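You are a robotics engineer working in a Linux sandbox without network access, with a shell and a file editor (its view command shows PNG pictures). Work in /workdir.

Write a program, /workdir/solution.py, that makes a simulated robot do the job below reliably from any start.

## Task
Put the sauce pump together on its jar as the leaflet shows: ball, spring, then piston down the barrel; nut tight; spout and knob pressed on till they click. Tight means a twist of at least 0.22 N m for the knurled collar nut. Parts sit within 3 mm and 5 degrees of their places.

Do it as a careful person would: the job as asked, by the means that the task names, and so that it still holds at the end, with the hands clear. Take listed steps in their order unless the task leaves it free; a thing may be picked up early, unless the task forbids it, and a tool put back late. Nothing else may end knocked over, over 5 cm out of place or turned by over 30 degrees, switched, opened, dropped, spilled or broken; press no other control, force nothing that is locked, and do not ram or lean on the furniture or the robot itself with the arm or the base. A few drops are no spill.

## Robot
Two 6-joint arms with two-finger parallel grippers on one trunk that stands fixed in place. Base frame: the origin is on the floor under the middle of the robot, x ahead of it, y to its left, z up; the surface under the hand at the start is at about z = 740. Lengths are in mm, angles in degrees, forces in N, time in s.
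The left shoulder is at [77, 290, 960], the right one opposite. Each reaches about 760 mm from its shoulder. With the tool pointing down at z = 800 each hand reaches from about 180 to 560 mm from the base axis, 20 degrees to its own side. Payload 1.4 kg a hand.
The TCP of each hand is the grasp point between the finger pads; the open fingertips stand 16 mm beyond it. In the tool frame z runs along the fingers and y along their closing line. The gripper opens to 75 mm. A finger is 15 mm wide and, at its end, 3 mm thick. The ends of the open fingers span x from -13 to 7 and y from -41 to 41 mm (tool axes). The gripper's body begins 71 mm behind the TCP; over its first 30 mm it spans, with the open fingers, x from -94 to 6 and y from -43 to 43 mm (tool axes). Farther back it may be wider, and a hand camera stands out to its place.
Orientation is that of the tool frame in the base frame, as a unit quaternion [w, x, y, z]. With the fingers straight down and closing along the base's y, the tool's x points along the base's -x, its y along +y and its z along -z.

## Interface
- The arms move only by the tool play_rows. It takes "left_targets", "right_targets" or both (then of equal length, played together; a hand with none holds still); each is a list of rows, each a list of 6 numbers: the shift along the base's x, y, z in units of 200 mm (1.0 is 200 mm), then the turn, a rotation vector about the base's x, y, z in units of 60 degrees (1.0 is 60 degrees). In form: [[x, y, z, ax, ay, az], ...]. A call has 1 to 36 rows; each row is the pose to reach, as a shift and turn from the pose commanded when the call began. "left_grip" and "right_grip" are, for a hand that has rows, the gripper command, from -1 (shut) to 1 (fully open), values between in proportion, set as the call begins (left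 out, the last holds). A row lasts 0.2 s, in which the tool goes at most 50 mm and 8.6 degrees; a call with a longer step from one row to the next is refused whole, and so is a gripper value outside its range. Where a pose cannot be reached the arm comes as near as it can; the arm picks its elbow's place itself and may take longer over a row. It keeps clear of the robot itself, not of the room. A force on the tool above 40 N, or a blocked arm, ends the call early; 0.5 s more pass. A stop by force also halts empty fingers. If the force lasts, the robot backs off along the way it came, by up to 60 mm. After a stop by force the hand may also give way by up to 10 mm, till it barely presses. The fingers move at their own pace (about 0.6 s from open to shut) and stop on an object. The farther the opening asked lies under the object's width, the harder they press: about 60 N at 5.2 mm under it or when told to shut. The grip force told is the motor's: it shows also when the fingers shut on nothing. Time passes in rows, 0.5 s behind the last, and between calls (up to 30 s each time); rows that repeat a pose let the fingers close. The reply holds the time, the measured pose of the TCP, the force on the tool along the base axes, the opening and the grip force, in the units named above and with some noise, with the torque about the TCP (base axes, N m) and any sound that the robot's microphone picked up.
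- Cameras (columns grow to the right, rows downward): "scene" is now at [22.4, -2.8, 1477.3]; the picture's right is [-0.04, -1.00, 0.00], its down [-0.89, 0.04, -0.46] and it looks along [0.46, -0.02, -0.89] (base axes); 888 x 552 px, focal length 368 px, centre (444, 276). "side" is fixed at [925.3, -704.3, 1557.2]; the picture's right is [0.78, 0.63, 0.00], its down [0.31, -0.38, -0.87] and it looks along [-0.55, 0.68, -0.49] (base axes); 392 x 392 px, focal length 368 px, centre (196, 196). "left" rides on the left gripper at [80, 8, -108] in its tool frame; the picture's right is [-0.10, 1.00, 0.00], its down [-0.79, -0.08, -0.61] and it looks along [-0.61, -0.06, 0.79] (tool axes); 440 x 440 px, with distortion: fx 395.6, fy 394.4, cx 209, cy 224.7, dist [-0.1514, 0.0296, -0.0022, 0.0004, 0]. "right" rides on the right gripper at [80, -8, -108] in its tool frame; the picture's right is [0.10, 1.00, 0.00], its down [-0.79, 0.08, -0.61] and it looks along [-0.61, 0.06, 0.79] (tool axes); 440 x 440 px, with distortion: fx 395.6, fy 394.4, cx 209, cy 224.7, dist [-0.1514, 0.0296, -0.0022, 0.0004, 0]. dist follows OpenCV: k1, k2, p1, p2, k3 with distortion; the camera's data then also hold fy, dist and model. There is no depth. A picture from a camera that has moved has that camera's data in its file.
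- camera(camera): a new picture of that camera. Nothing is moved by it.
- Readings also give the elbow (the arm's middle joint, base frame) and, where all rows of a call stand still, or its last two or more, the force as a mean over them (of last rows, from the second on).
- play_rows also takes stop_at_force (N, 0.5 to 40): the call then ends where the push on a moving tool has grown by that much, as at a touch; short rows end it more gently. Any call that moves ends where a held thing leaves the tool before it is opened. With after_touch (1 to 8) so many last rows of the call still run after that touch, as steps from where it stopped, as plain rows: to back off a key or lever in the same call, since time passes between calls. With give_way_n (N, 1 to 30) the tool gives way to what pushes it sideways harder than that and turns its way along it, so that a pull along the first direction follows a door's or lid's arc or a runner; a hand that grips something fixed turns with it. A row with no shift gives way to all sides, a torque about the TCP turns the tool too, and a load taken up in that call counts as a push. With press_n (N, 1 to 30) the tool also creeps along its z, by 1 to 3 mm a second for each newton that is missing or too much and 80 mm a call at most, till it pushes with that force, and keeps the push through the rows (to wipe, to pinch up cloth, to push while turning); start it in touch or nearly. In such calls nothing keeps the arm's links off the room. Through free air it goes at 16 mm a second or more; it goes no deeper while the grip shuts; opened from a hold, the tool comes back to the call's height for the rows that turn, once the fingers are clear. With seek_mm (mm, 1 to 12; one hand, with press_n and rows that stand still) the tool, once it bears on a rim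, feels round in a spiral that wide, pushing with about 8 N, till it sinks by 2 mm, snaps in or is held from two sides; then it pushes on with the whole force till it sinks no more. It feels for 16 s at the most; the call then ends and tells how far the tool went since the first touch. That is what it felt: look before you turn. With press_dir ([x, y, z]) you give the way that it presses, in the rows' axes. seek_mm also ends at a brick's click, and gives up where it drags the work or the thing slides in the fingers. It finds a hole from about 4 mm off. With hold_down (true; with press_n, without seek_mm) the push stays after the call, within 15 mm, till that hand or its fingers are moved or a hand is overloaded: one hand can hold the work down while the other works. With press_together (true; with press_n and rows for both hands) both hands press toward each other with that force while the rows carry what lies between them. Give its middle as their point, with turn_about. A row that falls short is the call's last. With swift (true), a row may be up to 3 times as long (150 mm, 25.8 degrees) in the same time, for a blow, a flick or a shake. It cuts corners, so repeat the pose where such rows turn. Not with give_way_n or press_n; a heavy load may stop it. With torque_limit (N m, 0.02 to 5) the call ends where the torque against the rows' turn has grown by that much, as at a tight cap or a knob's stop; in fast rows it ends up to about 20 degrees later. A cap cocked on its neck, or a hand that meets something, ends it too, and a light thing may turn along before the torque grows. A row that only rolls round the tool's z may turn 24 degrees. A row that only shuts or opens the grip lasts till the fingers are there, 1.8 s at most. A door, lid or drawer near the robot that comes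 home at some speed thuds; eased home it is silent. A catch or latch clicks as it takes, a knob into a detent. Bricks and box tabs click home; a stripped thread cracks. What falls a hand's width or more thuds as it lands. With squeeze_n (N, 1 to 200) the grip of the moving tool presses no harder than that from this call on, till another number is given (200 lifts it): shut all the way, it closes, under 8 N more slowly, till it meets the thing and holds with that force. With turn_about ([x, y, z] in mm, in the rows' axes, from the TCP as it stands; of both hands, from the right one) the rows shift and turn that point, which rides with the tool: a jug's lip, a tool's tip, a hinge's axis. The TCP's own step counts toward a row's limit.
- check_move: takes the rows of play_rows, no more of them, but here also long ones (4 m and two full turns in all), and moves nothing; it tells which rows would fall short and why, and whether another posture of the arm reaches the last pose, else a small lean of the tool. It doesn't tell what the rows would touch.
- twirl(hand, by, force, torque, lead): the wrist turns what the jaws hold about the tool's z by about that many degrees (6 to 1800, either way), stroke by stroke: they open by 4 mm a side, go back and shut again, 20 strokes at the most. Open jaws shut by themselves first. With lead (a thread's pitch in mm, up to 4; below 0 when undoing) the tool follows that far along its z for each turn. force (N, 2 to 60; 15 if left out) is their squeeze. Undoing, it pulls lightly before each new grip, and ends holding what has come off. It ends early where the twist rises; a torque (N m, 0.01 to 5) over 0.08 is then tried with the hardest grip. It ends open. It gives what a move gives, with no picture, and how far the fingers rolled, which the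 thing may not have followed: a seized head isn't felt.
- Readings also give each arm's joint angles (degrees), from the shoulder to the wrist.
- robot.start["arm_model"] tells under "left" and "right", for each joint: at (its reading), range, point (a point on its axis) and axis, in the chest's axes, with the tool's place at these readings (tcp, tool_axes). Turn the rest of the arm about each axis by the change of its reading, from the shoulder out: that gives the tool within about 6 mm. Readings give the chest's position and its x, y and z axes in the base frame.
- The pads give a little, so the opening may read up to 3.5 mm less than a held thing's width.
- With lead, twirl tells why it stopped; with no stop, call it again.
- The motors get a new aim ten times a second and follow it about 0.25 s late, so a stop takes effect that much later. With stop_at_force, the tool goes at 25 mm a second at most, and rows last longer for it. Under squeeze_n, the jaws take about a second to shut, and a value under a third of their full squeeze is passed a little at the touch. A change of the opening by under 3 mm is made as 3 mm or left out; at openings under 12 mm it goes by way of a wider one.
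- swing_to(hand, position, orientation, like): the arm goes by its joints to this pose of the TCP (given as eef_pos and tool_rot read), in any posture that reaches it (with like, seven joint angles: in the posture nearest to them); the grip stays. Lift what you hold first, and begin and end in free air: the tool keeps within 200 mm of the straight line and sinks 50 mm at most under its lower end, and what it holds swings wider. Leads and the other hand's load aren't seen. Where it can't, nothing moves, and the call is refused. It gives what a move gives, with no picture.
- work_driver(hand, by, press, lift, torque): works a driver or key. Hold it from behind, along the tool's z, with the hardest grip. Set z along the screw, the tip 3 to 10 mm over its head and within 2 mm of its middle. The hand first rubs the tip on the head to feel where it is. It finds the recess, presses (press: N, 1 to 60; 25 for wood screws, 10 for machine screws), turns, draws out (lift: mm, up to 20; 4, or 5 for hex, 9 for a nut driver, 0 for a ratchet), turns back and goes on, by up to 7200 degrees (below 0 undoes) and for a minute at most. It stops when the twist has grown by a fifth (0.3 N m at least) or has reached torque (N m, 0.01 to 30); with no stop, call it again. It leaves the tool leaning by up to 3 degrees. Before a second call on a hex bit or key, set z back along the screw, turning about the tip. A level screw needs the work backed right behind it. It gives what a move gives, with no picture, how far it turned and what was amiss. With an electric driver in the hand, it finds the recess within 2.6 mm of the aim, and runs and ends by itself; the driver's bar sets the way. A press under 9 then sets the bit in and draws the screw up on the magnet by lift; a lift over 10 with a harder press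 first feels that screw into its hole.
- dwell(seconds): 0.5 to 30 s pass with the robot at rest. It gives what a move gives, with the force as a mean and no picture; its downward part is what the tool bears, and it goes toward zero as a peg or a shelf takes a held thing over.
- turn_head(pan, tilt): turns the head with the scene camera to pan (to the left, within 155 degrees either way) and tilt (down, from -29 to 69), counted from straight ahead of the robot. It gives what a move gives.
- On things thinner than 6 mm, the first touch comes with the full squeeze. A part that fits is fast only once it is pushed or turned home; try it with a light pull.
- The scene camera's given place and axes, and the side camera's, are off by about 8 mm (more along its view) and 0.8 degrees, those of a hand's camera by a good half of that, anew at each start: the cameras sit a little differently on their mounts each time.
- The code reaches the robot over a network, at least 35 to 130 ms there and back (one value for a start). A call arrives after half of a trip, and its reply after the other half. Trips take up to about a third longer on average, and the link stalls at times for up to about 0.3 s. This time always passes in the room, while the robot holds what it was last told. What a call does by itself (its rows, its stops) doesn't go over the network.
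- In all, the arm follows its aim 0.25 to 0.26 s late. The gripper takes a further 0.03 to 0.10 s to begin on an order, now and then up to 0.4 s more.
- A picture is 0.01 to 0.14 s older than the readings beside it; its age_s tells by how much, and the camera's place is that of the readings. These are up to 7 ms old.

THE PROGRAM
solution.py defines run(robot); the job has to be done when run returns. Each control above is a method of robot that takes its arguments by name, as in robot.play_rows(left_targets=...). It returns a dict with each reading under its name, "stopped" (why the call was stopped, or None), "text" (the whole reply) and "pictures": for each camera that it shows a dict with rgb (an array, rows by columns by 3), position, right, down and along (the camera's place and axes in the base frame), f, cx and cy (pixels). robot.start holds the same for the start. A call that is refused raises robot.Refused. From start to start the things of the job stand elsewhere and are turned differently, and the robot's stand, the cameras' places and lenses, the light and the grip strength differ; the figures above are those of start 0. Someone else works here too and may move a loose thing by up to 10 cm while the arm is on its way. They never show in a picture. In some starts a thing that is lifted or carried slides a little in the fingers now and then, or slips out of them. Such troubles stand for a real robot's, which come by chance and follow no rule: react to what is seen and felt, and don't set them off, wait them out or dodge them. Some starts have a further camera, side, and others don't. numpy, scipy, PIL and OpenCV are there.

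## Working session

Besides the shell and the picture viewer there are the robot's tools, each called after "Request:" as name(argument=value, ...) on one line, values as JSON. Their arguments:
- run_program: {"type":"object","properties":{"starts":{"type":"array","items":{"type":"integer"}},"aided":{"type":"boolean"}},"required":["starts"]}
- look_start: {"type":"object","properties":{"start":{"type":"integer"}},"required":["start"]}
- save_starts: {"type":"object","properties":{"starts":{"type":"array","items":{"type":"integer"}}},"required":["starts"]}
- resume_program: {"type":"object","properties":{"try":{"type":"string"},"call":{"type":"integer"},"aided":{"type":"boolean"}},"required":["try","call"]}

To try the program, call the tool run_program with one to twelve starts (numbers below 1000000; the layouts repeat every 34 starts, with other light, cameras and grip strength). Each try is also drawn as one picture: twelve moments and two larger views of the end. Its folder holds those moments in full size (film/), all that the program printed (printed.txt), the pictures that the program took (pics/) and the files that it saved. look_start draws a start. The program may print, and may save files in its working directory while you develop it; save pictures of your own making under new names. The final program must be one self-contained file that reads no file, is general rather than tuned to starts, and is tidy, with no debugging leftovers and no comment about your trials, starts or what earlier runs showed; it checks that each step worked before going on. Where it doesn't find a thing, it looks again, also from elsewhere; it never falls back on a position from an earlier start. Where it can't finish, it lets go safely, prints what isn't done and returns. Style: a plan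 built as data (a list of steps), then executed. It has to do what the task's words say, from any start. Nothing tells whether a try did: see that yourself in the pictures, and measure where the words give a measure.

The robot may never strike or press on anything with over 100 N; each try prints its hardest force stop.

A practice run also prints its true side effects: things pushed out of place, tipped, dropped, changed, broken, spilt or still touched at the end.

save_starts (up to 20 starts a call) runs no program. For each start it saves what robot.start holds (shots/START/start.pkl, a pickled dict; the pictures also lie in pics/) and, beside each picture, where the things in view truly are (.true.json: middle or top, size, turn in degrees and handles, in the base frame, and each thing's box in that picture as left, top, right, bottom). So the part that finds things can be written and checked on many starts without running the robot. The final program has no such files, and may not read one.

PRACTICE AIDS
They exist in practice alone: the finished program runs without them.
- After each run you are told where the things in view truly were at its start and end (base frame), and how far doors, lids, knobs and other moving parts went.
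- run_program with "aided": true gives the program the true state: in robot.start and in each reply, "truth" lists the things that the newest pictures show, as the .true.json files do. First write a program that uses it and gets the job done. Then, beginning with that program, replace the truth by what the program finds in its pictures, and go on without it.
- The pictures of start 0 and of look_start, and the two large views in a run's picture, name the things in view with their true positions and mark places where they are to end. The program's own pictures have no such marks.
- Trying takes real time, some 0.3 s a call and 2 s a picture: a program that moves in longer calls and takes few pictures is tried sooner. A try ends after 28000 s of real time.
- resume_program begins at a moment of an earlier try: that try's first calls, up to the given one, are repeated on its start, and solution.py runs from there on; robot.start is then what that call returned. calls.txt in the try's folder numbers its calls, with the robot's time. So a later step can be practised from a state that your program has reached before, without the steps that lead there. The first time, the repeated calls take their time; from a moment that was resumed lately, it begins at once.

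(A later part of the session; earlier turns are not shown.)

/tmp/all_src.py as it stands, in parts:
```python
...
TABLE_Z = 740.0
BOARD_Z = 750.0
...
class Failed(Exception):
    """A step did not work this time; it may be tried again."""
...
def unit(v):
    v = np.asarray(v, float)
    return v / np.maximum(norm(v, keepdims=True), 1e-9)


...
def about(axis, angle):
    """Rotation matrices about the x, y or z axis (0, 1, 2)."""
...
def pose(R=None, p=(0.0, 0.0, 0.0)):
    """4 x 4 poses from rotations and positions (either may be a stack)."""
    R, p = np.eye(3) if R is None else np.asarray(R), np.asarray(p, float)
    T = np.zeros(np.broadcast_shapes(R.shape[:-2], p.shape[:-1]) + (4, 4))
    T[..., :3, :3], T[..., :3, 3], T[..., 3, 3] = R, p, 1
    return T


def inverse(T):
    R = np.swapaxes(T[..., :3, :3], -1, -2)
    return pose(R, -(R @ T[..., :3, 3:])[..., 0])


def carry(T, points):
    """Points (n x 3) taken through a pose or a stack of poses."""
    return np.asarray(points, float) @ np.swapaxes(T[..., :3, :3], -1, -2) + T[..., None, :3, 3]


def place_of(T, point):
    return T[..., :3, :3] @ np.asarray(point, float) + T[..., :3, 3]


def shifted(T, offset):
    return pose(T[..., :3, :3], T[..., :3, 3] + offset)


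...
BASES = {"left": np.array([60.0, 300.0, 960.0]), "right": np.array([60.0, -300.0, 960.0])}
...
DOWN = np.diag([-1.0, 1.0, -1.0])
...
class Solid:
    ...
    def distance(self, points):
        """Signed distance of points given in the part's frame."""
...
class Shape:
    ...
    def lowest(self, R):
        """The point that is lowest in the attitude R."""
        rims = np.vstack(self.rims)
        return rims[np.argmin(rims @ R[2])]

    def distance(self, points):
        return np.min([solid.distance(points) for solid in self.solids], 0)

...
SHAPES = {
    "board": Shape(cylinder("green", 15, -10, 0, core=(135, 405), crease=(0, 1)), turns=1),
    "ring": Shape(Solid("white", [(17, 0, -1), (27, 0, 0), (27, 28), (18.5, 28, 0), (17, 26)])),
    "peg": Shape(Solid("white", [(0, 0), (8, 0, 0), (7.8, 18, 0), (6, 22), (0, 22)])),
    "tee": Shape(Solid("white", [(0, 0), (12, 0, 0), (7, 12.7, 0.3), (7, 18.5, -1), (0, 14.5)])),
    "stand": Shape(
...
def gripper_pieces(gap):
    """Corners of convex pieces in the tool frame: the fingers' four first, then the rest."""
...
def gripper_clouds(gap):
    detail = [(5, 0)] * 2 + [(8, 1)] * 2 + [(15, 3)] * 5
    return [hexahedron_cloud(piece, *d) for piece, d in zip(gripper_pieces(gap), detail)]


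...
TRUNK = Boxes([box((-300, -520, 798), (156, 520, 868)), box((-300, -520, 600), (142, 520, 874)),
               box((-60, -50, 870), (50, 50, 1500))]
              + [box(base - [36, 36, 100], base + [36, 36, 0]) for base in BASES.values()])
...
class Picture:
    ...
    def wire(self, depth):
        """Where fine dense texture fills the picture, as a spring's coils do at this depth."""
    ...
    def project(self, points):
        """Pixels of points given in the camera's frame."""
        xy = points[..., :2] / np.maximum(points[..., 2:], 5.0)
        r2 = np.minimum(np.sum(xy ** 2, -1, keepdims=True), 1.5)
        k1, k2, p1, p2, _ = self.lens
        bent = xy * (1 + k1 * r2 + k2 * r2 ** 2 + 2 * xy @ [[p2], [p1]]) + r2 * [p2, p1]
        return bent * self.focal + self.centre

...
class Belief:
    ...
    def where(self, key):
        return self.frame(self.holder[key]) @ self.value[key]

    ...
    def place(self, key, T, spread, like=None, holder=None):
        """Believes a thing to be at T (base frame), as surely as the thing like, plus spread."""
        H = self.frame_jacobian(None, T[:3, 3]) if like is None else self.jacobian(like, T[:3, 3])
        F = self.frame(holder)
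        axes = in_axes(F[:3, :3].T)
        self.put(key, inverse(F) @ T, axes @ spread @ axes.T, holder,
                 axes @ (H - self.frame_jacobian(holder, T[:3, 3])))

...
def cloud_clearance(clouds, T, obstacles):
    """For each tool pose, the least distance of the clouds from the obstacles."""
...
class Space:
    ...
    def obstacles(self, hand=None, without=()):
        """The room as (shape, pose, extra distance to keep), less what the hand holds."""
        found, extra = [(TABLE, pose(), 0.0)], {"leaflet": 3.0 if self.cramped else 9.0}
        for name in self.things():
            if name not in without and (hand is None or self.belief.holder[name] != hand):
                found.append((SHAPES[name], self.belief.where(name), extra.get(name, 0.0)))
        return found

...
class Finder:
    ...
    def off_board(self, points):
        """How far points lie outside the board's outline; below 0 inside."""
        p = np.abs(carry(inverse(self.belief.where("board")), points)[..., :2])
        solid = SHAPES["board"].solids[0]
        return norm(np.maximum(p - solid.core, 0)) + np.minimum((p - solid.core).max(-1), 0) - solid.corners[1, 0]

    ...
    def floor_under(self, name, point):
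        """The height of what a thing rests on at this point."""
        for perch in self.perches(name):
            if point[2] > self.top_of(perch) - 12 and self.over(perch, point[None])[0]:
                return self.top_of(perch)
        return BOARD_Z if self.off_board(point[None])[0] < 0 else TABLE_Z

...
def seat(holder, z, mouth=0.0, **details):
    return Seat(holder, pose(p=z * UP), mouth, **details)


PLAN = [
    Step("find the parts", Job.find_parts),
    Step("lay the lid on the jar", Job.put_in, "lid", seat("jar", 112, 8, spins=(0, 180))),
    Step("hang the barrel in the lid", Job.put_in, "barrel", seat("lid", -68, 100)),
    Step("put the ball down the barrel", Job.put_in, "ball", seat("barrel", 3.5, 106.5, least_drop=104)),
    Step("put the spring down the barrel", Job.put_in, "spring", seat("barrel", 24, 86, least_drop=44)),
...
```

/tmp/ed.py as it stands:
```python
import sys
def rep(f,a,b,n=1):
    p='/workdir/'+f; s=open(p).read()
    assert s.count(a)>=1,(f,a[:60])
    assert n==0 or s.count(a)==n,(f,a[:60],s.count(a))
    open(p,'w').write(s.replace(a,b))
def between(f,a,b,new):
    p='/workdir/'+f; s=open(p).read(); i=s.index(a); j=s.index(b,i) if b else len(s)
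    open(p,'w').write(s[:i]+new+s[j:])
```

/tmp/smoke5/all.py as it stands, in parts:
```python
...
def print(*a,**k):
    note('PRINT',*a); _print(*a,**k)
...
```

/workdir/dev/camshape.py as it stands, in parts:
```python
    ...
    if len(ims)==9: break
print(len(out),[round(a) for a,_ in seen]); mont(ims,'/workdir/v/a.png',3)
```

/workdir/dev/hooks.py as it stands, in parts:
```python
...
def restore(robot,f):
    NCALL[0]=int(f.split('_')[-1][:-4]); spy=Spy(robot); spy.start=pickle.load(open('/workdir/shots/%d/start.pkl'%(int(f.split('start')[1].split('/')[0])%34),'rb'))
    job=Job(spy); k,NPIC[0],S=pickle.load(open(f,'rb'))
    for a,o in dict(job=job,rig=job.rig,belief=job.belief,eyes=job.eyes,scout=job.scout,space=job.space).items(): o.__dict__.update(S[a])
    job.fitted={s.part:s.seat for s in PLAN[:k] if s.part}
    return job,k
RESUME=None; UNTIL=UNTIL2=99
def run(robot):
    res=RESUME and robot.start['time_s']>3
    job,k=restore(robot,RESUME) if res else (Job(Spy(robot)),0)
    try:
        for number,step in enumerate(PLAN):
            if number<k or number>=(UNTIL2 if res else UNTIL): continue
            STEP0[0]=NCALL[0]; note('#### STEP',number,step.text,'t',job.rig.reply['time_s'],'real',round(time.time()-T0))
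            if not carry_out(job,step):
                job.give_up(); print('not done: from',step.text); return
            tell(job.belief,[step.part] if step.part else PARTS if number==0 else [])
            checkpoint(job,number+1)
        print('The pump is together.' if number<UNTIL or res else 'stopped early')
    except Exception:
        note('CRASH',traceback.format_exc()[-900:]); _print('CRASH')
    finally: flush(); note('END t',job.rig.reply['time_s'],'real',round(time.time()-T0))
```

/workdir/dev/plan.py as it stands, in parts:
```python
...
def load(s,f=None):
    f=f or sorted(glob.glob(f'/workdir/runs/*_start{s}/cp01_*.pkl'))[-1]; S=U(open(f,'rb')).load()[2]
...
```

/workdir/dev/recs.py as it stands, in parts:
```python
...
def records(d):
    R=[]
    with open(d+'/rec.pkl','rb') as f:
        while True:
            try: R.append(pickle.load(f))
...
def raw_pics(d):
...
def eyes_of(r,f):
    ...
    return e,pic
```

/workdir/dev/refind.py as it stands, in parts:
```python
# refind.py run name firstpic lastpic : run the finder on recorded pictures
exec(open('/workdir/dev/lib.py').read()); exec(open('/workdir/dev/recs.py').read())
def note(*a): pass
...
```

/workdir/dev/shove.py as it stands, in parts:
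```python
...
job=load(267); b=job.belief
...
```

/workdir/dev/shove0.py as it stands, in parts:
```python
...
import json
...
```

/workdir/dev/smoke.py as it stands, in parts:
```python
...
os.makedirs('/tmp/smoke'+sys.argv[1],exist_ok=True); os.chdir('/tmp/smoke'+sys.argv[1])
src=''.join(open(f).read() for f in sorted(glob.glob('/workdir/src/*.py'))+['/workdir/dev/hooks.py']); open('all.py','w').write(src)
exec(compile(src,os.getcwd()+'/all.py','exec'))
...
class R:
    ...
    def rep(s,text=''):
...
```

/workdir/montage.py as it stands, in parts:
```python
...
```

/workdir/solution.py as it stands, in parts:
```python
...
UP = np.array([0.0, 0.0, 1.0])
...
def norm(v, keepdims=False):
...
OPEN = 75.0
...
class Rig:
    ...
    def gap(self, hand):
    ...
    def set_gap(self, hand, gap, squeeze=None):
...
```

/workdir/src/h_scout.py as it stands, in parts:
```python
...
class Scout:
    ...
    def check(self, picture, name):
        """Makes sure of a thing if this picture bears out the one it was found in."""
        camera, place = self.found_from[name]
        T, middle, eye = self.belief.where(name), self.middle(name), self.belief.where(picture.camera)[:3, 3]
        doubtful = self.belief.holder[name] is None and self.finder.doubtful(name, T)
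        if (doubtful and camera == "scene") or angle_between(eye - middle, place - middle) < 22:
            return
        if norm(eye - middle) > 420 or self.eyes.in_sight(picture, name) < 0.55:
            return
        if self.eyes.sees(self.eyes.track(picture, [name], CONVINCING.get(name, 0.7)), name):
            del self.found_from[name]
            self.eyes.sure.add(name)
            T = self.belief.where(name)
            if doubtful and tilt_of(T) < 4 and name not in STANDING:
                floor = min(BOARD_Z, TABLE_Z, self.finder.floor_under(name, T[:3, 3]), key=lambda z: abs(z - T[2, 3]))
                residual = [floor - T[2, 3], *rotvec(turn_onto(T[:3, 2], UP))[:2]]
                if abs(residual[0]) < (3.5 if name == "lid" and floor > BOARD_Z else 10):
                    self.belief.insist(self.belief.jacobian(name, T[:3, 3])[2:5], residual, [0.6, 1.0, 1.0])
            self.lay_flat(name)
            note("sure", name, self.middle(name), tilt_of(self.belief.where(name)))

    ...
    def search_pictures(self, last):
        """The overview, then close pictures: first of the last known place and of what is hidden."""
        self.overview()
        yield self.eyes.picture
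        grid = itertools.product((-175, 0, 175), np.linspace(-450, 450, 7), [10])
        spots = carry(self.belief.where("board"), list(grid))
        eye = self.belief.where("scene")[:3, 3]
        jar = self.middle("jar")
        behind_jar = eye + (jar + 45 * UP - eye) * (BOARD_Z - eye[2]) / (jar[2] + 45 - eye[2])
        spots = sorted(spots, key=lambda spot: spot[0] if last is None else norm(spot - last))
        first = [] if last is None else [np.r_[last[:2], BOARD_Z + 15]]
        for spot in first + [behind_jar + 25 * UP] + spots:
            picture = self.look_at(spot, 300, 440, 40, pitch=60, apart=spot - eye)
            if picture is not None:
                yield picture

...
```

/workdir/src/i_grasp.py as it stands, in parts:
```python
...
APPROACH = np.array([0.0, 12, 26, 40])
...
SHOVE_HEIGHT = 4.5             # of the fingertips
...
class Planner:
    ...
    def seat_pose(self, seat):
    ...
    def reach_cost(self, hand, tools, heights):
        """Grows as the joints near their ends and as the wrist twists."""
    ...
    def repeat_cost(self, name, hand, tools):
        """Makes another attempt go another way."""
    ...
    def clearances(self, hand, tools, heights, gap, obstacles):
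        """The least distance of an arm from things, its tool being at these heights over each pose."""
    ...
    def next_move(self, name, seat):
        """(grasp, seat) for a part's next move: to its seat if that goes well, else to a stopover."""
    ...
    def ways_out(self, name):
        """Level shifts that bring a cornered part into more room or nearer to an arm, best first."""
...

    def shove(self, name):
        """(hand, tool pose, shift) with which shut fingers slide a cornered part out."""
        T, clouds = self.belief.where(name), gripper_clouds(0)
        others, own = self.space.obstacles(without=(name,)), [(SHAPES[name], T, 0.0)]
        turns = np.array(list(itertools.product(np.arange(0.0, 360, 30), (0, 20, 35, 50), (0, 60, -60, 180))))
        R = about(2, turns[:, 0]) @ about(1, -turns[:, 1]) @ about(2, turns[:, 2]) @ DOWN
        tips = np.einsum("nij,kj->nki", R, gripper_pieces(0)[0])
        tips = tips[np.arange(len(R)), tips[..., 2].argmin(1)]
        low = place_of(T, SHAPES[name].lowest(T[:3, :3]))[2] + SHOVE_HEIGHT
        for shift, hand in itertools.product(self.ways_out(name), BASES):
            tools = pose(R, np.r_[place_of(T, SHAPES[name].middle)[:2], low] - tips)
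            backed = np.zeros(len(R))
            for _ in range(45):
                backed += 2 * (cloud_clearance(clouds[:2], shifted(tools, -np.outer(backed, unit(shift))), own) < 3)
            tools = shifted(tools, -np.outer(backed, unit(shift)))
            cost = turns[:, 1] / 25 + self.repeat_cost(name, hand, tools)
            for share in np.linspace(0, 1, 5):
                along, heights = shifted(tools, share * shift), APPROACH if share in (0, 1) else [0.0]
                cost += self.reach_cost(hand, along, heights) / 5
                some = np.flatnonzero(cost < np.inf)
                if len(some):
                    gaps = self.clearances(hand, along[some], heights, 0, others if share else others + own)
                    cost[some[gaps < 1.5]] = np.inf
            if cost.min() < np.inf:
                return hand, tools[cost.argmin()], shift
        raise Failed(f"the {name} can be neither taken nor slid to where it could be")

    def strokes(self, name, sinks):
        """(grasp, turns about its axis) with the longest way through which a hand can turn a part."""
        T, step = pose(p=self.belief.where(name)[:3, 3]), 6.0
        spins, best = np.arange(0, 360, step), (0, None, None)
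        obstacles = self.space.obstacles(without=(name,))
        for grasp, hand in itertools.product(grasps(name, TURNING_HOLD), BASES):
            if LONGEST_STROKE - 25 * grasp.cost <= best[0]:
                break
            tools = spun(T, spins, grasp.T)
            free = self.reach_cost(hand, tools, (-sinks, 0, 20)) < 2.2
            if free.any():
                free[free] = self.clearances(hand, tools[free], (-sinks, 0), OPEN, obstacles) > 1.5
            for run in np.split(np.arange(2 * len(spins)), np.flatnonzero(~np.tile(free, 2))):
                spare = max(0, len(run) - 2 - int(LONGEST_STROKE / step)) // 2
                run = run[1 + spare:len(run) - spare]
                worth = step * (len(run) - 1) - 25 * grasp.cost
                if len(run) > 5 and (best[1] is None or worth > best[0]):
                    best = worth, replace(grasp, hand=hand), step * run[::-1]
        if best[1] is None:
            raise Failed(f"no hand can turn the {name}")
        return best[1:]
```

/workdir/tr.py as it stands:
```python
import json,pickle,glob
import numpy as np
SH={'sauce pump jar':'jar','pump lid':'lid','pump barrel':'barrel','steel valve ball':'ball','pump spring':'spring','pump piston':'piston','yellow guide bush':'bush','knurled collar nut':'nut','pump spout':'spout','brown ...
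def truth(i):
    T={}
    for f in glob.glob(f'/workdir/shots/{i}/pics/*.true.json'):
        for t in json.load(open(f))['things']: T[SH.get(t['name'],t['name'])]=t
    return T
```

```bash
cd /workdir && cat > /tmp/e.py <<'E'
exec(open('/workdir/dev/ed.py').read())
f='src/i_grasp.py'
between(f,'    def shove(self, name):','    def strokes(','''    def shove(self, name):
        """(hand, tool pose, shift) with which shut fingers slide a cornered part out."""
        T, shape, fingers = self.belief.where(name), SHAPES[name], gripper_clouds(0)[:2]
        others, own = self.space.obstacles(without=(name,)), [(shape, T, 0.0)]
        azimuth, lean, roll, share = np.array(list(itertools.product(
            np.arange(0.0, 360, 20), (0, 20, 35, 48), (0, 45, -45, 90, -90), (1, 0.2, 1.8)))).T
        R = about(2, azimuth) @ about(1, -lean) @ about(2, roll) @ DOWN
        tips = np.einsum("nij,kj->nki", R, gripper_pieces(0)[0])
        tips = tips[np.arange(len(R)), tips[..., 2].argmin(1)]
        places = carry(T, np.outer(share, shape.middle))
        places[:, 2] = place_of(T, shape.lowest(T[:3, :3]))[2] + SHOVE_HEIGHT
        for shift, hand in itertools.product(self.ways_out(name), BASES):
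            tools, near = pose(R, places - tips), np.arange(len(R))
            while len(near):
                tools[near] = shifted(tools[near], -2 * unit(shift))
                near = near[cloud_clearance(fingers, tools[near], own) < 3]
            cost = lean / 25 + 2 * np.abs(share - 1) + self.repeat_cost(name, hand, tools)
            for done in np.linspace(0, 1, 5):
                along, heights = shifted(tools, done * shift), APPROACH if done in (0, 1) else [0.0]
                cost += self.reach_cost(hand, along, heights) / 5
                some = np.flatnonzero(cost < np.inf)
                if len(some):
                    gaps = self.clearances(hand, along[some], heights, 0, others if done else others + own)
                    cost[some[gaps < 1.5]] = np.inf
            if cost.min() < np.inf:
                return hand, tools[cost.argmin()], shift
        raise Failed(f"the {name} can be neither taken nor slid to where it could be")

''')
E
python3 /tmp/e.py; cat > dev/fallen.py <<'E'
# fallen.py seed count : random fallen parts (half of them rolled against something): is there a grasp, or a shove?
__name__='x'; exec(open('/workdir/dev/plan.py').read())
rs=np.random.RandomState(int(sys.argv[1]))
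STARTS=[2,4,5,7,9,11,12,13,16,18,22,23,26,30,32,33,175,267,269]
KINDS=[('barrel',87),('spring',90),('piston',94.5),('nut',0),('nut',90),('nut',180),('knob',0),('knob',90),('knob',180),('bush',0),('bush',131),('bush',180),('ball',0),('lid',0),('spout',-2.1)]
for it in range(int(sys.argv[2])):
    s=rs.choice(STARTS); n,tilt=KINDS[rs.randint(len(KINDS))]; job=load(s); b=job.belief; sp=job.space
    for st in PLAN[1:]:
        if st.part==n: break
        b.place(st.part,job.planner.seat_pose(st.seat),np.eye(6),st.seat.holder,st.seat.holder)
    R=about(2,rs.uniform(0,360))@about(1,float(tilt)); mid=R@SHAPES[n].middle; obs=sp.obstacles(without=(n,))[1:]+[(TRUNK,pose(),0)]
    def at(p):
        fl=BOARD_Z if job.scout.finder.off_board(np.r_[p,750][None])[0]<0 else TABLE_Z
        return pose(R,[p[0]-mid[0],p[1]-mid[1],fl+.3-R[2]@SHAPES[n].lowest(R)])
    def clear(T): return min(sh.distance(carry(inverse(X)@T,SHAPES[n].points)).min() for sh,X,_ in obs)>0.1
    while True:
        p=np.array([rs.uniform(190,600),rs.uniform(-380,380)])
        if clear(at(p)): break
    rolled=False
    if rs.rand()<.6:
        d=about(2,rs.uniform(0,360))[:2,0]
        for k in range(120):
            if not clear(at(p+d*1.5)): rolled=True; break
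            if not (170<p[0]<640 and abs(p[1])<430): break
            p=p+d*1.5
    b.place(n,at(p),np.eye(6)); t=time.time(); out='S%d %s tilt %d at %s %s:'%(s,n,tilt,p.round(),'against' if rolled else 'free')
    for k in range(4):
        try: g,stop=job.planner.next_move(n,st.seat); out+=' grasp %.1f'%g.cost; break
        except Failed: pass
        try: hand,X,shift=job.planner.shove(n); out+=' shove %s %s'%(hand,shift[:2].round()); b.place(n,shifted(b.where(n),shift),np.eye(6))
        except Failed: out+=' STUCK'; break
    print(out,'%.0fs'%(time.time()-t),flush=True)
E
cp dev/shove0.py dev/shove.py && cat >> dev/shove.py <<'E'
for k in range(3):
    t=time.time()
    try: g,stop=job.planner.next_move(n,st.seat); print('grasp',g.hand,g.cost,time.time()-t); break
    except Failed as e: print(e,time.time()-t)
    t=time.time()
    hand,X,shift=job.planner.shove(n); print(hand,X[:3,3],X[:3,2],shift,time.time()-t)
    b.place(n,shifted(b.where(n),shift),np.eye(6))
E
python3 dev/shove.py | tail -n +3; export OMP_NUM_THREADS=1 OPENBLAS_NUM_THREADS=1; (timeout 420 python3 dev/fallen.py 1 200 > v/fallen1.txt 2>&1 & timeout 420 python3 dev/fallen.py 2 200 > v/fallen2.txt 2>&1; wait); cat v/fallen[12].txt | wc -l; cat v/fallen[12].txt | grep -E 'shove|STUCK|Error'
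```

```text
no grasp takes the piston to its place 11.889019966125488
60
S11 bush tilt 180 at [302. -77.] against: STUCK 12s
S12 knob tilt 180 at [177. -54.] free: STUCK 12s
S16 bush tilt 180 at [536. -85.] against: shove right [-74. -31.] grasp 4.2 44s
S13 knob tilt 90 at [169.  85.] free: STUCK 20s
S33 spout tilt -2 at [ 169. -349.] free: STUCK 38s
S26 knob tilt 90 at [170. 160.] free: STUCK 13s
S22 nut tilt 90 at [604. -46.] against: STUCK 10s
S175 bush tilt 180 at [333. 152.] free: shove left [-14.  -6.] STUCK 141s
S13 nut tilt 180 at [ 203. -206.] free: shove left [ -0. -30.] STUCK 5sTraceback (most recent call last):
  File "/workdir/dev/shove.py", line 19, in <module>
    hand,X,shift=job.planner.shove(n); print(hand,X[:3,3],X[:3,2],shift,time.time()-t)
                 ~~~~~~~~~~~~~~~~~^^^
  File "/tmp/all_src.py", line 2573, in shove
    raise Failed(f"the {name} can be neither taken nor slid to where it could be")
x.Failed: the piston can be neither taken nor slid to where it could be
```

```bash
cd /workdir && export OMP_NUM_THREADS=1 OPENBLAS_NUM_THREADS=1; sed -i "s/^for it in range(int(sys.argv\[2\])):/if len(sys.argv)>3: KINDS=[k for k in KINDS if k[0] in sys.argv[3].split(',') and k[1]<100]\n&/; s/rs.rand()<.6/rs.rand()<.9/" dev/fallen.py; (timeout 1500 python3 dev/fallen.py 3 400 barrel,spring,piston,ball,lid,spout > v/fallen3.txt 2>&1 &) ; awk '/STEP 4/{f=1} f' runs/042_start327/log.txt | grep -E 'PRINT|find|sure|==|TRUTH|DROP' | cut -c1-150 | head -12; grep -n 'pic ' runs/042_start327/log.txt | awk '/\[19[0-9]\]|\[20[0-9]\]/' | cut -c1-100 | head -12; sed -n 1,140p src/d_vision.py
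```

```text
[169] TRUTH spring [223.0, 126.0, 782.0] [750.0, 814.0] yaw -90.0 tilt 0 belief [217.4 126.5 781.6] 749.55 89.99 0.01
[169] == spring left 0.11 lean 10.0 w 23 to barrel
[189] DROPPED spring from [289.7 174.2 924.1]
[189] PRINT put the spring down the barrel: INJECTED drop
[199] find spring 4 0.60: 0.69/0.82/0.57
[203] find spring 2 None
[206] find spring 4 0.51: 0.86/0.62/0.53
[209] find spring 4 None
[215] find spring 4 0.55: 0.66/0.96/0.61
[220] find spring 3 0.32: 0.37/0.77/0.92
[225] find spring 1 0.28: 0.43/0.74/0.50
[229] find spring 4 0.67: 0.80/0.69/0.57
186:[194] pic 50 scene jar 0.89/1 lid 0.88/2 board 0.94/0 nut 0.92/0 ring 0.91/0 barrel 0.88/3 bush 
187:[198] pic 51 scene jar 0.87/1 lid 0.90/1 board 0.94/0 nut 0.92/0 ring 0.91/0 barrel 0.87/4 bush 
188:[199] pic 52 scene jar 0.88/1 lid 0.90/1 board 0.94/0 nut 0.92/0 ring 0.91/0 barrel 0.87/4 bush 
190:[199] pic 52 scene spring 0.69/0
191:[203] pic 53 right nut 0.93/0
193:[206] pic 54 right board 0.86/2 nut 0.89/2
195:[206] pic 54 right spring 0.86/0
196:[209] pic 55 right board 0.76/2 nut 0.92/1
197:[209] pic 55 right !spring 0.15/0
# ---------------------------------------------------------------- pictures

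BOARD_RGB = np.array([100.0, 150.0, 100.0])
SPRING_PITCH = 6.5


def sample(image, uv):
    uv = np.ascontiguousarray(uv, np.float32)
    return cv2.remap(image, uv, None, cv2.INTER_LINEAR, borderMode=cv2.BORDER_REPLICATE)


def disk(diameter):
    size = int(diameter) // 2 * 2 + 1
    return cv2.getStructuringElement(cv2.MORPH_ELLIPSE, (size, size))


def stroke(step):
    """A kernel that is a line as long as the step."""
    end = np.ceil(np.abs(step) / 2 - 0.3).astype(int) * np.sign(step).astype(int)
    size = np.abs(end).max()
    return cv2.line(np.zeros((2 * size + 1,) * 2, np.uint8), (size - end).tolist(), (size + end).tolist(), 1)


class Edges:
    """Colour gradients of an image, scaled by its brightness and less its grain."""

    def __init__(self, image):
        image = cv2.GaussianBlur(image, (0, 0), 0.7)
        self.gx = cv2.Sobel(image, cv2.CV_32F, 1, 0, scale=0.125)
        self.gy = cv2.Sobel(image, cv2.CV_32F, 0, 1, scale=0.125)
        self.level = cv2.GaussianBlur(image.mean(-1), (0, 0), 2.5) + 25
        self.grain = 1.3 * np.median(np.sqrt(self.gx ** 2 + self.gy ** 2).mean(-1))
        self.maps = None

    def contrast(self):
        return (np.sqrt(np.sum(self.gx ** 2 + self.gy ** 2, -1)) - 2 * self.grain) / self.level

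    def _across(self, gx, gy, nx, ny):
        return norm(gx * nx + gy * ny) - 0.6 * norm(gy * nx - gx * ny)

    def _strength(self, across, level):
        contrast = np.maximum(across - self.grain, 0) / level
        return contrast / (contrast + 0.035)

    def profiles(self, uv, normals, offsets):
        """Gradient and edge strength (0 to 1) along the normals through the points."""
        line = uv[:, None] + offsets[:, None] * normals[:, None]
        aside = normals[:, None, ::-1] * [1.5, -1.5]
        gx, gy = [sum(sample(g, line + k * aside) for k in (-1, 0, 1)) / 3 for g in (self.gx, self.gy)]
        across = self._across(gx, gy, normals[:, None, :1], normals[:, None, 1:])
        return across, self._strength(across, sample(self.level, uv[:, None]))

    def oriented(self):
        """Edge strength for eight directions of the normal."""
        if self.maps is None:
            maps = [self._across(self.gx, self.gy, np.float32(np.cos(a)), np.float32(np.sin(a)))
                    for a in np.arange(8) * np.pi / 8]
            self.maps = np.stack([cv2.GaussianBlur(self._strength(m, self.level), (0, 0), 0.8)
                                  for m in maps])
        return self.maps


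class Picture:
    """One camera picture with the maps that models are matched against."""

    def __init__(self, camera, data, gain):
        self.camera = camera
        self.rgb = np.asarray(data["rgb"], np.float32)
        self.size = np.array(self.rgb.shape[1::-1])
        self.focal = np.array([data["f"], data.get("fy", data["f"])], float)
        self.centre = np.array([data["cx"], data["cy"]], float) - 0.5
        self.lens = np.array(data.get("dist", np.zeros(5)), float)
        self.clear = np.full(self.rgb.shape[:2], 1e4, np.float32)  # depth at which the robot is
        self.edges = Edges(self.rgb)
        self.gain = self._white_balance() if gain is None else gain
        self.colours = self._colours()
        self.ground = np.maximum(self.colours["green"], self.colours["wood"])
        self.wires = {}

    def _white_balance(self):
        """Channel gains that give the green board its usual colour."""
        r, g, b = np.moveaxis(self.rgb, -1, 0)
        green = self.rgb[(g > 1.25 * r) & (g > 1.15 * b) & (g > 45)]
        if len(green) < 3000:
            return None
        green = green[green[:, 1] >= np.median(green[:, 1])]
        return (BOARD_RGB / np.median(green, 0)).astype(np.float32)

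    def _colours(self):
        rgb = cv2.GaussianBlur(self.rgb, (0, 0), 0.8) * (1 if self.gain is None else self.gain)
        r, g, b = np.moveaxis(np.log(rgb + 6), -1, 0)
        red, sallow, warm, light = r - g, g - b, r - b, rgb.max(-1)
        green = ramp(-red, 0.14, 0.28) * ramp(sallow, 0.1, 0.25) * ramp(warm, -0.4, -0.25)
        yellow = ramp(sallow - 0.6 * red, 0.42, 0.58) * ramp(red, -0.15, -0.03) * ramp(red, 0.45, 0.33)
        brown = np.maximum(ramp(red - 0.45 * sallow, 0.08, 0.2), ramp(warm, 0.7, 0.9) * ramp(red, 0.2, 0.3))
        brown *= ramp(light, 200, 160)
        wood = (ramp(warm, 0.2, 0.32) * ramp(red, -0.12, -0.04) * ramp(sallow, 0.17, 0.26)
                * (1 - yellow) * (1 - brown) * ramp(light, 60, 100))
        grey = ramp(np.abs(red), 0.28, 0.16) * ramp(np.abs(sallow - 0.15), 0.38, 0.25)
        colours = {
            "green": green,
            "wood": wood,
            "yellow": yellow * ramp(light, 45, 90),
            "blue": ramp(-warm, 0.18, 0.4),
            "brown": brown,
            "black": ramp(light, 115, 80) * (1 - green * ramp(light, 25, 45)) * (1 - brown),
            "white": grey * (1 - wood) * ramp(light, 50, 90),
        }
        colours["steel"] = (1 - np.maximum(green, wood)) * ramp(light, 25, 50)
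        colours["mirror"] = cv2.GaussianBlur(ramp(self.edges.contrast(), 0.03, 0.12), (0, 0), 1.5)
        return colours

    def wire(self, depth):
        """Where fine dense texture fills the picture, as a spring's coils do at this depth."""
        pitch = int(round(SPRING_PITCH * self.focal[0] / depth))
        if pitch not in self.wires:
            dense = ramp(self.edges.contrast(), 0.02, 0.09).astype(np.float32) * (self.clear > depth)
            dense = cv2.morphologyEx(dense, cv2.MORPH_CLOSE, disk(1.3 * pitch + 1))
            dense = cv2.morphologyEx(dense, cv2.MORPH_OPEN, disk(1.6 * pitch + 2))
            dense = cv2.erode(dense, disk(3))
            self.wires[pitch] = dense, Edges(np.dstack([100 + 100 * dense] * 3))
        return self.wires[pitch]

    def coils(self, step):
        """Where stripes follow each other by this step in pixels, as a spring's coils do from close by."""
        key = int(round(norm(step))), int(round(heading(step) / 4)) % 45
        if key not in self.wires:
            e, (x, y) = self.edges, unit(step).astype(np.float32)
            across = norm(e.gx * x + e.gy * y) - 0.3 * norm(e.gy * x - e.gx * y) - e.grain
            stripes = np.sqrt(np.maximum(across, 0) / e.level).astype(np.float32)
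            stripes = cv2.morphologyEx(stripes, cv2.MORPH_CLOSE, stroke(step))
            stripes = cv2.morphologyEx(stripes, cv2.MORPH_OPEN, stroke(3 * step))
            stripes = cv2.morphologyEx(stripes, cv2.MORPH_OPEN, stroke(0.8 * step[::-1] * [1, -1]))
            dense = ramp(stripes, 0.1, 0.55).astype(np.float32)
            self.wires[key] = dense, Edges(np.dstack([150 + 100 * dense] * 3))
        return self.wires[key]

    def project(self, points):
        """Pixels of points given in the camera's frame."""
        xy = points[..., :2] / np.maximum(points[..., 2:], 5.0)
```

```bash
cd /workdir && cat dev/recs.py; python3 - <<'E'
exec(open('/workdir/dev/lib.py').read()); exec(open('/workdir/dev/recs.py').read())
def note(*a): pass
d='/workdir/runs/042_start327'; R=records(d); F=raw_pics(d); tiles=[]
for r,f in zip(R,F):
    if not 52<=r['n']<=110: continue
    e,pic=eyes_of(r,f); b=e.belief
    p=place_of(inverse(b.where(pic.camera)),np.array([337,178,885.]))
    uv=pic.project(p[None])[0]
    if p[2]>30 and (uv>20).all() and (uv<pic.size-20).all() and (pic.camera!='scene' or not tiles):
        h=int(75*pic.focal[0]/p[2]); u,v=uv.astype(int)+300
        crop=lambda im: cv2.resize(cv2.copyMakeBorder(im,300,300,300,300,0)[v-h:v+h,u-h:u+h],(260,260),interpolation=cv2.INTER_CUBIC)
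        w=(pic.wire(p[2])[0]*255).astype(np.uint8)
        t=np.vstack([crop(pic.rgb.astype(np.uint8)),crop(np.dstack([w]*3))]); cv2.putText(t,'%d %s %d'%(r['n'],pic.camera,p[2]),(2,14),0,.5,(255,255,0)); tiles.append(t)
cv2.imwrite('/workdir/v/a.png',np.hstack(tiles[:7])[...,::-1])
E
```

```text
# helpers for rec.pkl
import os,json,re
def records(d):
    R=[]
    with open(d+'/rec.pkl','rb') as f:
        while True:
            try: R.append(pickle.load(f))
            except EOFError: return R
def belief_of(r):
    b=Belief.__new__(Belief)
    for k in('keys','value','holder','links','motors'): setattr(b,k,pickle.loads(pickle.dumps(r[k])))
    b.P=r['P'].astype(float); b.P=(b.P+b.P.T)/2+1e-9*np.eye(len(b.P)); return b
def raw_pics(d):
    return [f for f in sorted(glob.glob(d+'/pics/*.png'),key=lambda f:int(os.path.basename(f).split('_')[0])) if not os.path.basename(f).startswith('000')]
def picture_of(f,r):
    D=json.load(open(f[:-4]+'.json')); D['rgb']=cv2.imread(f)[...,::-1]
    return Picture(r['camera'],D,r['gain'])
class FakeRig:
    def __init__(s,b,gaps): s.belief=b; s.gaps=gaps
    def gap(s,h): return s.gaps[h]
def eyes_of(r,f):
    b=belief_of(r); rig=FakeRig(b,r['gaps']); sp=Space(rig); e=Eyes(rig,sp); e.sure=set(r['sure']); pic=picture_of(f,r); e.mask_robot(pic); e.picture=pic
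    return e,pic
```

View /workdir/v/a.png

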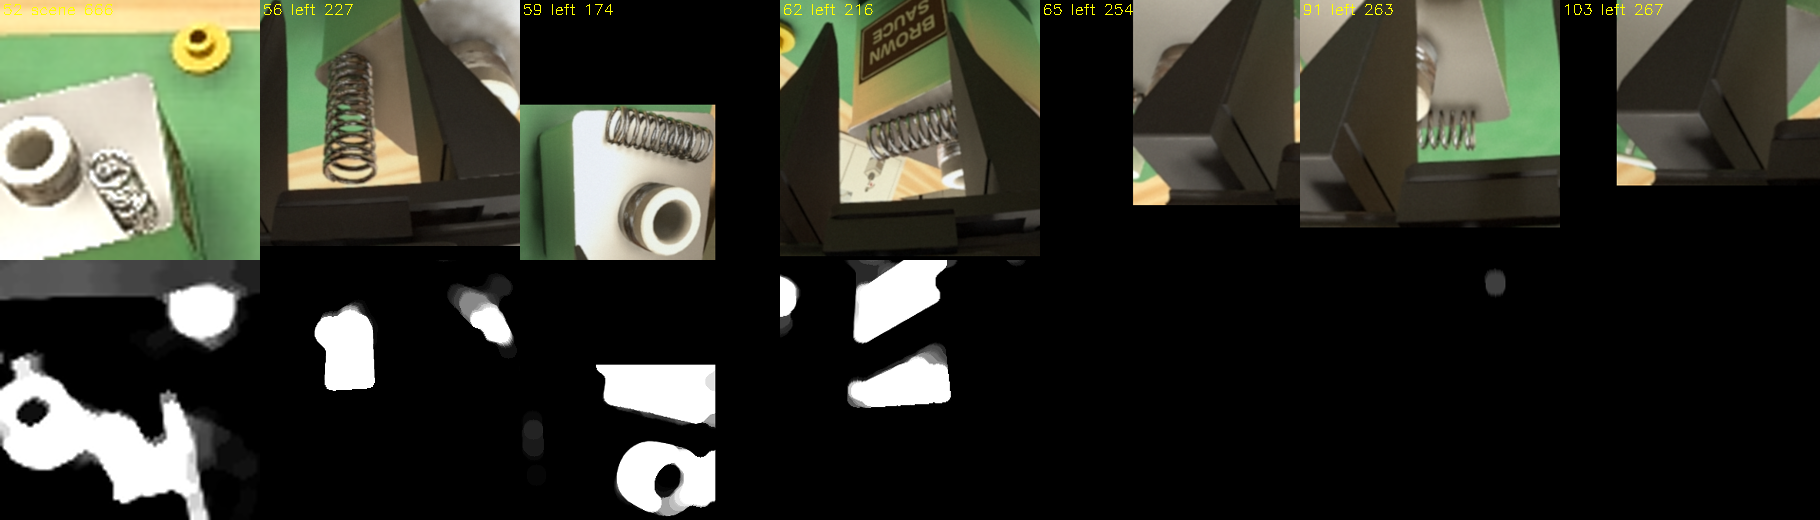

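```bash
cd /workdir && cat > /tmp/e.py <<'E'
exec(open('/workdir/dev/ed.py').read())
f='src/h_scout.py'
rep(f,'''        yield self.eyes.picture
        grid =''','''        yield self.eyes.picture
        for hand in BASES:
            if not self.space.load(hand) and self.eyes.rig.gap(hand) < OPEN - 4:
                self.eyes.rig.set_gap(hand, OPEN, 200)  # open fingers hide the least
        grid =''')
rep(f,"for spot in first + [behind_jar + 25 * UP] + spots:","for spot in first + [behind_jar + 25 * UP, jar + 60 * UP] + spots:")
rep(f,'''                floor = min(BOARD_Z, TABLE_Z, self.finder.floor_under(name, T[:3, 3]), key=lambda z: abs(z - T[2, 3]))
''','''                floors = BOARD_Z, TABLE_Z, self.finder.floor_under(name, T[:3, 3])
                floor = min(floors, key=lambda z: abs(z - T[2, 3]))
''')
f='dev/hooks.py'
rep(f,'''    job,k=restore(robot,RESUME) if res''','''    which=RESUME if not isinstance(RESUME,list) else min(RESUME,key=lambda f:abs(pickle.load(open(f,'rb'))[2]['rig']['reply']['time_s']-robot.start['time_s'])+norm(np.array(pickle.load(open(f,'rb'))[2]['rig']['reply']['left_eef_pos'])-robot.start['left_eef_pos'])+norm(np.array(pickle.load(open(f,'rb'))[2]['rig']['reply']['right_eef_pos'])-robot.start['right_eef_pos']))
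    note('RESUME',which)
    job,k=restore(robot,which) if res''')
rep(f,"if number<k or number>=(UNTIL2 if res else UNTIL): continue","if number<k or number>=(min(UNTIL2,k+MORE) if res else UNTIL): continue")
rep(f,"RESUME=None; UNTIL=UNTIL2=99","RESUME=None; UNTIL=UNTIL2=MORE=99")
E
python3 /tmp/e.py; ./build.sh dev/hooks.py; cat >> solution.py <<'E'
RESUME=['/workdir/runs/042_start'+s for s in ('310/cp07_426.pkl','318/cp07_389.pkl','323/cp01_69.pkl','325/cp03_155.pkl','327/cp04_193.pkl')]; MORE=1; LIMIT=500
E
cp solution.py /tmp/sol_resume.py; python3 dev/smoke.py 5 $PWD/runs/032_start175/cp01_*.pkl 2>&1 | tail -5; cat v/fallen3.txt | wc -l; grep -E 'shove|STUCK|Error' v/fallen3.txt
```

```text
== lid left 0.7 lean 10.0 w 42.6 to jar;== barrel left 2.04 lean 28.0 w 42 to lid;== ball left 1.31 lean 20.0 w 15 to barrel;== spring left 0.36 lean 20.0 w 23 to barrel;== piston left 1.57 lean 88.0 w 12 to barrel;== bush right 7.41 lean 58.0 w 41 to barrel;== nut right 1.77 lean 15.0 w 55.8 to lid;== strokes left lean 35.0 150.0 height 9.0;== spout right 1.69 lean 15.0 w 25.7 to piston;== knob right 1.88 lean 20.0 w 35.8 to spout;END t 435.2 real 24;
The pump is together.
1
```

```bash
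cd /workdir && cat v/fallen3.txt; ps aux | grep fallen | head -3; grep -c . solution.py; tail -2 solution.py | cut -c1-100
```

```text
S22 barrel tilt 87 at [412. -70.] against: grasp 3.7 25s
agent    14913  0.0  0.0   7696  3252 ?        S    22:38   0:00 timeout 1500 python3 dev/fallen.py 3 400 barrel,spring,piston,ball,lid,spout
agent    14995  0.0  0.0   4320  2616 ?        S    22:40   0:00 grep fallen
2821
    finally: flush(); note('END t',job.rig.reply['time_s'],'real',round(time.time()-T0))
RESUME=['/workdir/runs/042_start'+s for s in ('310/cp07_426.pkl','318/cp07_389.pkl','323/cp01_69.pkl
```

Request:
resume_program(try="042_start318", call=389, aided=true)

```text
start 318: the program ran to its end; ended at 808 s after 75 calls; force stops 0; side effects: none; picture: runs/043_start318/film.png
truly, at the start (base frame, mm): sauce pump jar middle [405.0, -50.0, 810.0], turned -121.0 degrees; pump lid middle [543.0, 369.0, 766.0], turned -173.0 degrees; pump barrel middle [522.0, 146.0, 805.0], turned -113.0 degrees; steel valve ball middle [415.0, 160.0, 772.0], turned -90.0 degrees; pump spring middle [440.0, 337.0, 782.0], turned -112.0 degrees; pump piston middle [635.0, -224.0, 793.0], turned 106.0 degrees; yellow guide bush middle [636.0, -52.0, 762.0], turned 68.0 degrees; knurled collar nut middle [395.0, -261.0, 765.0], turned 163.0 degrees; pump spout middle [546.0, -324.0, 779.0], turned -70.0 degrees; brown pump knob middle [555.0, -233.0, 760.0], turned 60.0 degrees; green pump board middle [495.0, 0.0, 759.0], turned -90.0 degrees
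truly, at the end (base frame, mm): sauce pump jar middle [405.0, -50.0, 810.0], turned -121.0 degrees; pump lid middle [404.0, -50.0, 878.0], turned 59.0 degrees; pump barrel middle [404.0, -50.0, 849.0], turned -143.0 degrees; pump spring middle [403.0, -50.0, 850.0], turned -175.0 degrees; pump piston middle [403.0, -50.0, 925.0], turned 135.0 degrees; yellow guide bush middle [404.0, -50.0, 910.0], turned 56.0 degrees; knurled collar nut middle [404.0, -50.0, 907.0], turned -140.0 degrees; pump spout middle [546.0, -324.0, 779.0], turned -70.0 degrees; brown pump knob middle [555.0, -233.0, 760.0], turned 60.0 degrees; green pump board middle [495.0, 0.0, 759.0], turned -90.0 degrees
The pump is together.
```

Request:
resume_program(try="042_start323", call=69, aided=true)

```text
start 323: the program ran to its end; ended at 253 s after 58 calls; force stops 0; side effects: none; picture: runs/044_start323/film.png
truly, at the start (base frame, mm): sauce pump jar middle [397.0, 14.0, 810.0], turned 35.0 degrees; pump lid middle [553.0, 293.0, 766.0], turned 120.0 degrees; pump barrel middle [357.0, 275.0, 805.0], turned -7.0 degrees; steel valve ball middle [365.0, 160.0, 772.0], turned -90.0 degrees; pump spring middle [591.0, 92.0, 782.0], turned 167.0 degrees; pump piston middle [579.0, -170.0, 793.0], turned -88.0 degrees; yellow guide bush middle [436.0, -128.0, 762.0], turned -35.0 degrees; knurled collar nut middle [326.0, -337.0, 765.0], turned 168.0 degrees; pump spout middle [496.0, -324.0, 779.0], turned -70.0 degrees; brown pump knob middle [297.0, -235.0, 760.0], turned -149.0 degrees; green pump board middle [445.0, 0.0, 759.0], turned -90.0 degrees
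truly, at the end (base frame, mm): sauce pump jar middle [397.0, 14.0, 810.0], turned 35.0 degrees; pump lid middle [398.0, 14.0, 878.0], turned -145.0 degrees; pump barrel middle [357.0, 275.0, 805.0], turned -7.0 degrees; steel valve ball middle [365.0, 160.0, 772.0], turned -90.0 degrees; pump spring middle [591.0, 92.0, 782.0], turned 167.0 degrees; pump piston middle [579.0, -170.0, 793.0], turned -88.0 degrees; yellow guide bush middle [436.0, -128.0, 762.0], turned -35.0 degrees; knurled collar nut middle [326.0, -337.0, 765.0], turned 168.0 degrees; pump spout middle [496.0, -324.0, 779.0], turned -70.0 degrees; brown pump knob middle [297.0, -235.0, 760.0], turned -149.0 degrees; green pump board middle [445.0, 0.0, 759.0], turned -90.0 degrees
The pump is together.
```

Request:
resume_program(try="042_start325", call=155, aided=true)

```text
start 325: the program ran to its end; ended at 1098 s after 501 calls; force stops 0; side effects: none; picture: runs/045_start325/film.png
truly, at the start (base frame, mm): sauce pump jar middle [401.0, -82.0, 810.0], turned 22.0 degrees; pump lid middle [568.0, 252.0, 766.0], turned -129.0 degrees; pump barrel middle [491.0, 127.0, 805.0], turned 139.0 degrees; steel valve ball middle [390.0, 75.0, 772.0], turned -92.0 degrees; pump spring middle [429.0, 182.0, 782.0], turned -7.0 degrees; pump piston middle [594.0, -67.0, 793.0], turned 30.0 degrees; yellow guide bush middle [577.0, -264.0, 762.0], turned 93.0 degrees; knurled collar nut middle [382.0, -362.0, 765.0], turned 117.0 degrees; pump spout middle [506.0, -413.0, 779.0], turned -72.0 degrees; brown pump knob middle [491.0, -329.0, 760.0], turned 176.0 degrees
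truly, at the end (base frame, mm): sauce pump jar middle [401.0, -82.0, 810.0], turned 22.0 degrees; pump lid middle [401.0, -82.0, 878.0], turned -159.0 degrees; pump barrel middle [401.0, -83.0, 849.0], turned 116.0 degrees; pump spring middle [429.0, 182.0, 782.0], turned -7.0 degrees; pump piston middle [594.0, -67.0, 793.0], turned 30.0 degrees; yellow guide bush middle [577.0, -264.0, 762.0], turned 93.0 degrees; knurled collar nut middle [382.0, -362.0, 765.0], turned 117.0 degrees; pump spout middle [506.0, -413.0, 779.0], turned -72.0 degrees; brown pump knob middle [491.0, -329.0, 760.0], turned 176.0 degrees; green pump board middle [465.0, -87.0, 759.0], turned -92.0 degrees
put the ball down the barrel: the ball was not found
put the ball down the barrel: the fingers did not close on the ball
put the ball down the barrel: the ball was not found
put the ball down the barrel: the fingers did not close on the ball
put the ball down the barrel: the ball was not found
put the ball down the barrel: the fingers did not close on the ball
The pump is together.
```

Request:
resume_program(try="042_start327", call=193, aided=true)

```text
start 327: the program ran to its end; ended at 424 s after 52 calls; force stops 0; side effects: none; picture: runs/046_start327/film.png
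truly, at the start (base frame, mm): sauce pump jar middle [326.0, 228.0, 810.0], turned 14.0 degrees; pump lid middle [351.0, 484.0, 766.0], turned -55.0 degrees; pump barrel middle [325.0, 364.0, 805.0], turned 83.0 degrees; steel valve ball middle [268.0, 341.0, 772.0], turned -90.0 degrees; pump spring middle [223.0, 126.0, 782.0], turned -90.0 degrees; pump piston middle [293.0, 7.0, 793.0], turned -138.0 degrees; yellow guide bush middle [478.0, 174.0, 762.0], turned 21.0 degrees; knurled collar nut middle [219.0, -86.0, 765.0], turned -81.0 degrees; pump spout middle [401.0, -143.0, 779.0], turned -70.0 degrees; brown pump knob middle [365.0, -221.0, 760.0], turned 18.0 degrees; green pump board middle [349.0, 181.0, 759.0], turned -90.0 degrees; sauce pump leaflet middle [669.0, 348.0, 873.0], turned -76.0 degrees
truly, at the end (base frame, mm): sauce pump jar middle [326.0, 228.0, 810.0], turned 14.0 degrees; pump lid middle [325.0, 228.0, 878.0], turned -166.0 degrees; pump barrel middle [325.0, 228.0, 849.0], turned 60.0 degrees; pump spring middle [326.0, 228.0, 850.0], turned -58.0 degrees; pump piston middle [293.0, 7.0, 793.0], turned -138.0 degrees; yellow guide bush middle [478.0, 174.0, 762.0], turned 21.0 degrees; knurled collar nut middle [219.0, -86.0, 765.0], turned -81.0 degrees; pump spout middle [401.0, -143.0, 779.0], turned -70.0 degrees; brown pump knob middle [365.0, -221.0, 760.0], turned 18.0 degrees; green pump board middle [349.0, 181.0, 759.0], turned -90.0 degrees; sauce pump leaflet middle [669.0, 348.0, 873.0], turned -76.0 degrees
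The pump is together.
```

```bash
cd /workdir; grep -E 'PRINT|find|sure|==|TRUTH|gap|grasp' runs/045_start325/log.txt | grep -v 'None$' | cut -c1-170 | head -50; cat v/fallen3.txt | wc -l; grep -E 'shove|STUCK|Error' v/fallen3.txt
```

```text
[161] find ball 0.81 (array([406.1, -52.5, 874.5]), 0)
[164] find ball 0.72 (array([ 466.4, -131.3,  874.5]), 0)
[167] find ball 0.60 (array([466.4, -55.2, 874.5]), 0)
[170] find ball 0.50 (array([ 466.9, -126.9,  750. ]), 0)
[179] find ball 0.58 (array([477. , 520.7, 740. ]), 0)
[182] find ball 0.39 (array([ 414.6, -104.8,  874.3]), 0)
[185] find ball 0.24 (array([610.8, -54.8, 750. ]), 0)
[188] find ball 0.00 False
[195] find ball 0.00 False
[198] find ball 0.00 False
[204] find ball 0.56 (array([ 566.6, -270.1,  750. ]), 0)
[207] find ball 0.19 (array([ 302.4, -389.8,  740. ]), 0)
[210] find ball 0.29 (array([736.7,  12.5, 740. ]), 0)
[217] find ball 0.63 (array([601. , -73.9, 750. ]), 0)
[220] find ball 0.00 False
[223] find ball 0.20 (array([325. ,  71.6, 740. ]), 0)
[229] find ball 0.39 (array([ 576.8, -270.3,  750. ]), 0)
[232] find ball 0.54 (array([ 568.4, -272.4,  750. ]), 0)
[235] find ball 0.20 (array([ 310.6, -343.9,  740. ]), 0)
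[241] find ball 0.00 False
[248] find ball 0.44 (array([ 581.3, -288.7,  750. ]), 0)
[254] find ball 0.24 (array([452.9, 338.1, 740. ]), 0)
[257] find ball 0.51 (array([325.2,  84.8, 740. ]), 0)
[260] find ball 0.33 (array([539.7, 331.3, 740. ]), 0)
[266] find ball 0.26 (array([ 314.4, -502.9,  740. ]), 0)
[269] find ball 0.33 (array([ 365.7, -508.7,  740. ]), 0)
[272] find ball 0.34 (array([ 507.5, -514.1,  740. ]), 0)
[272] PRINT put the ball down the barrel: the ball was not found
[282] sure ball [392.8  74.6 772. ] 0.73
[282] == ball right 0.92 lean 0.0 w 15 to barrel
[298] at grasp ball [ 0.8  1.4  1.1 -0.  -0.1  0.1]
[299] gap 0.0 42.7
[299] PRINT put the ball down the barrel: the fingers did not close on the ball
[310] find ball 0.81 (array([405.9, -52.5, 874.3]), 0)
[313] find ball 0.75 (array([406.8, -51.4, 874.3]), 0)
[316] find ball 0.75 (array([408.4, -53.9, 874.3]), 0)
[319] find ball 0.74 (array([ 465.4, -129.7,  874.3]), 0)
[322] find ball 0.60 (array([465.8, -55.1, 874.3]), 0)
[325] find ball 0.39 (array([ 467.2, -125.6,  750. ]), 0)
[333] find ball 0.00 False
[340] find ball 0.60 (array([477.3, 521.2, 740. ]), 0)
[343] find ball 0.35 (array([ 413.8, -103.6,  874.3]), 0)
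[350] find ball 0.00 False
[353] find ball 0.00 False
[356] find ball 0.00 False
[359] find ball 0.20 (array([334.1, 326.8, 740. ]), 0)
[365] find ball 0.00 False
[368] find ball 0.00 False
[375] find ball 0.58 (array([599.7, -71.5, 750. ]), 0)
[378] find ball 0.00 False
80
S18 piston tilt 94 at [169. 166.] free: shove right [31. 74.] grasp 4.4 70s
S23 spring tilt 90 at [416. 195.] against: shove left [-25.  60.] grasp 2.3 36s
S5 ball tilt 0 at [ 498. -123.] against: STUCK 1s
S4 spring tilt 90 at [217.  40.] against: STUCK 79s
S12 ball tilt 0 at [ 338. -314.] against: STUCK 6s
S2 ball tilt 0 at [170. 317.] free: STUCK 10s
```

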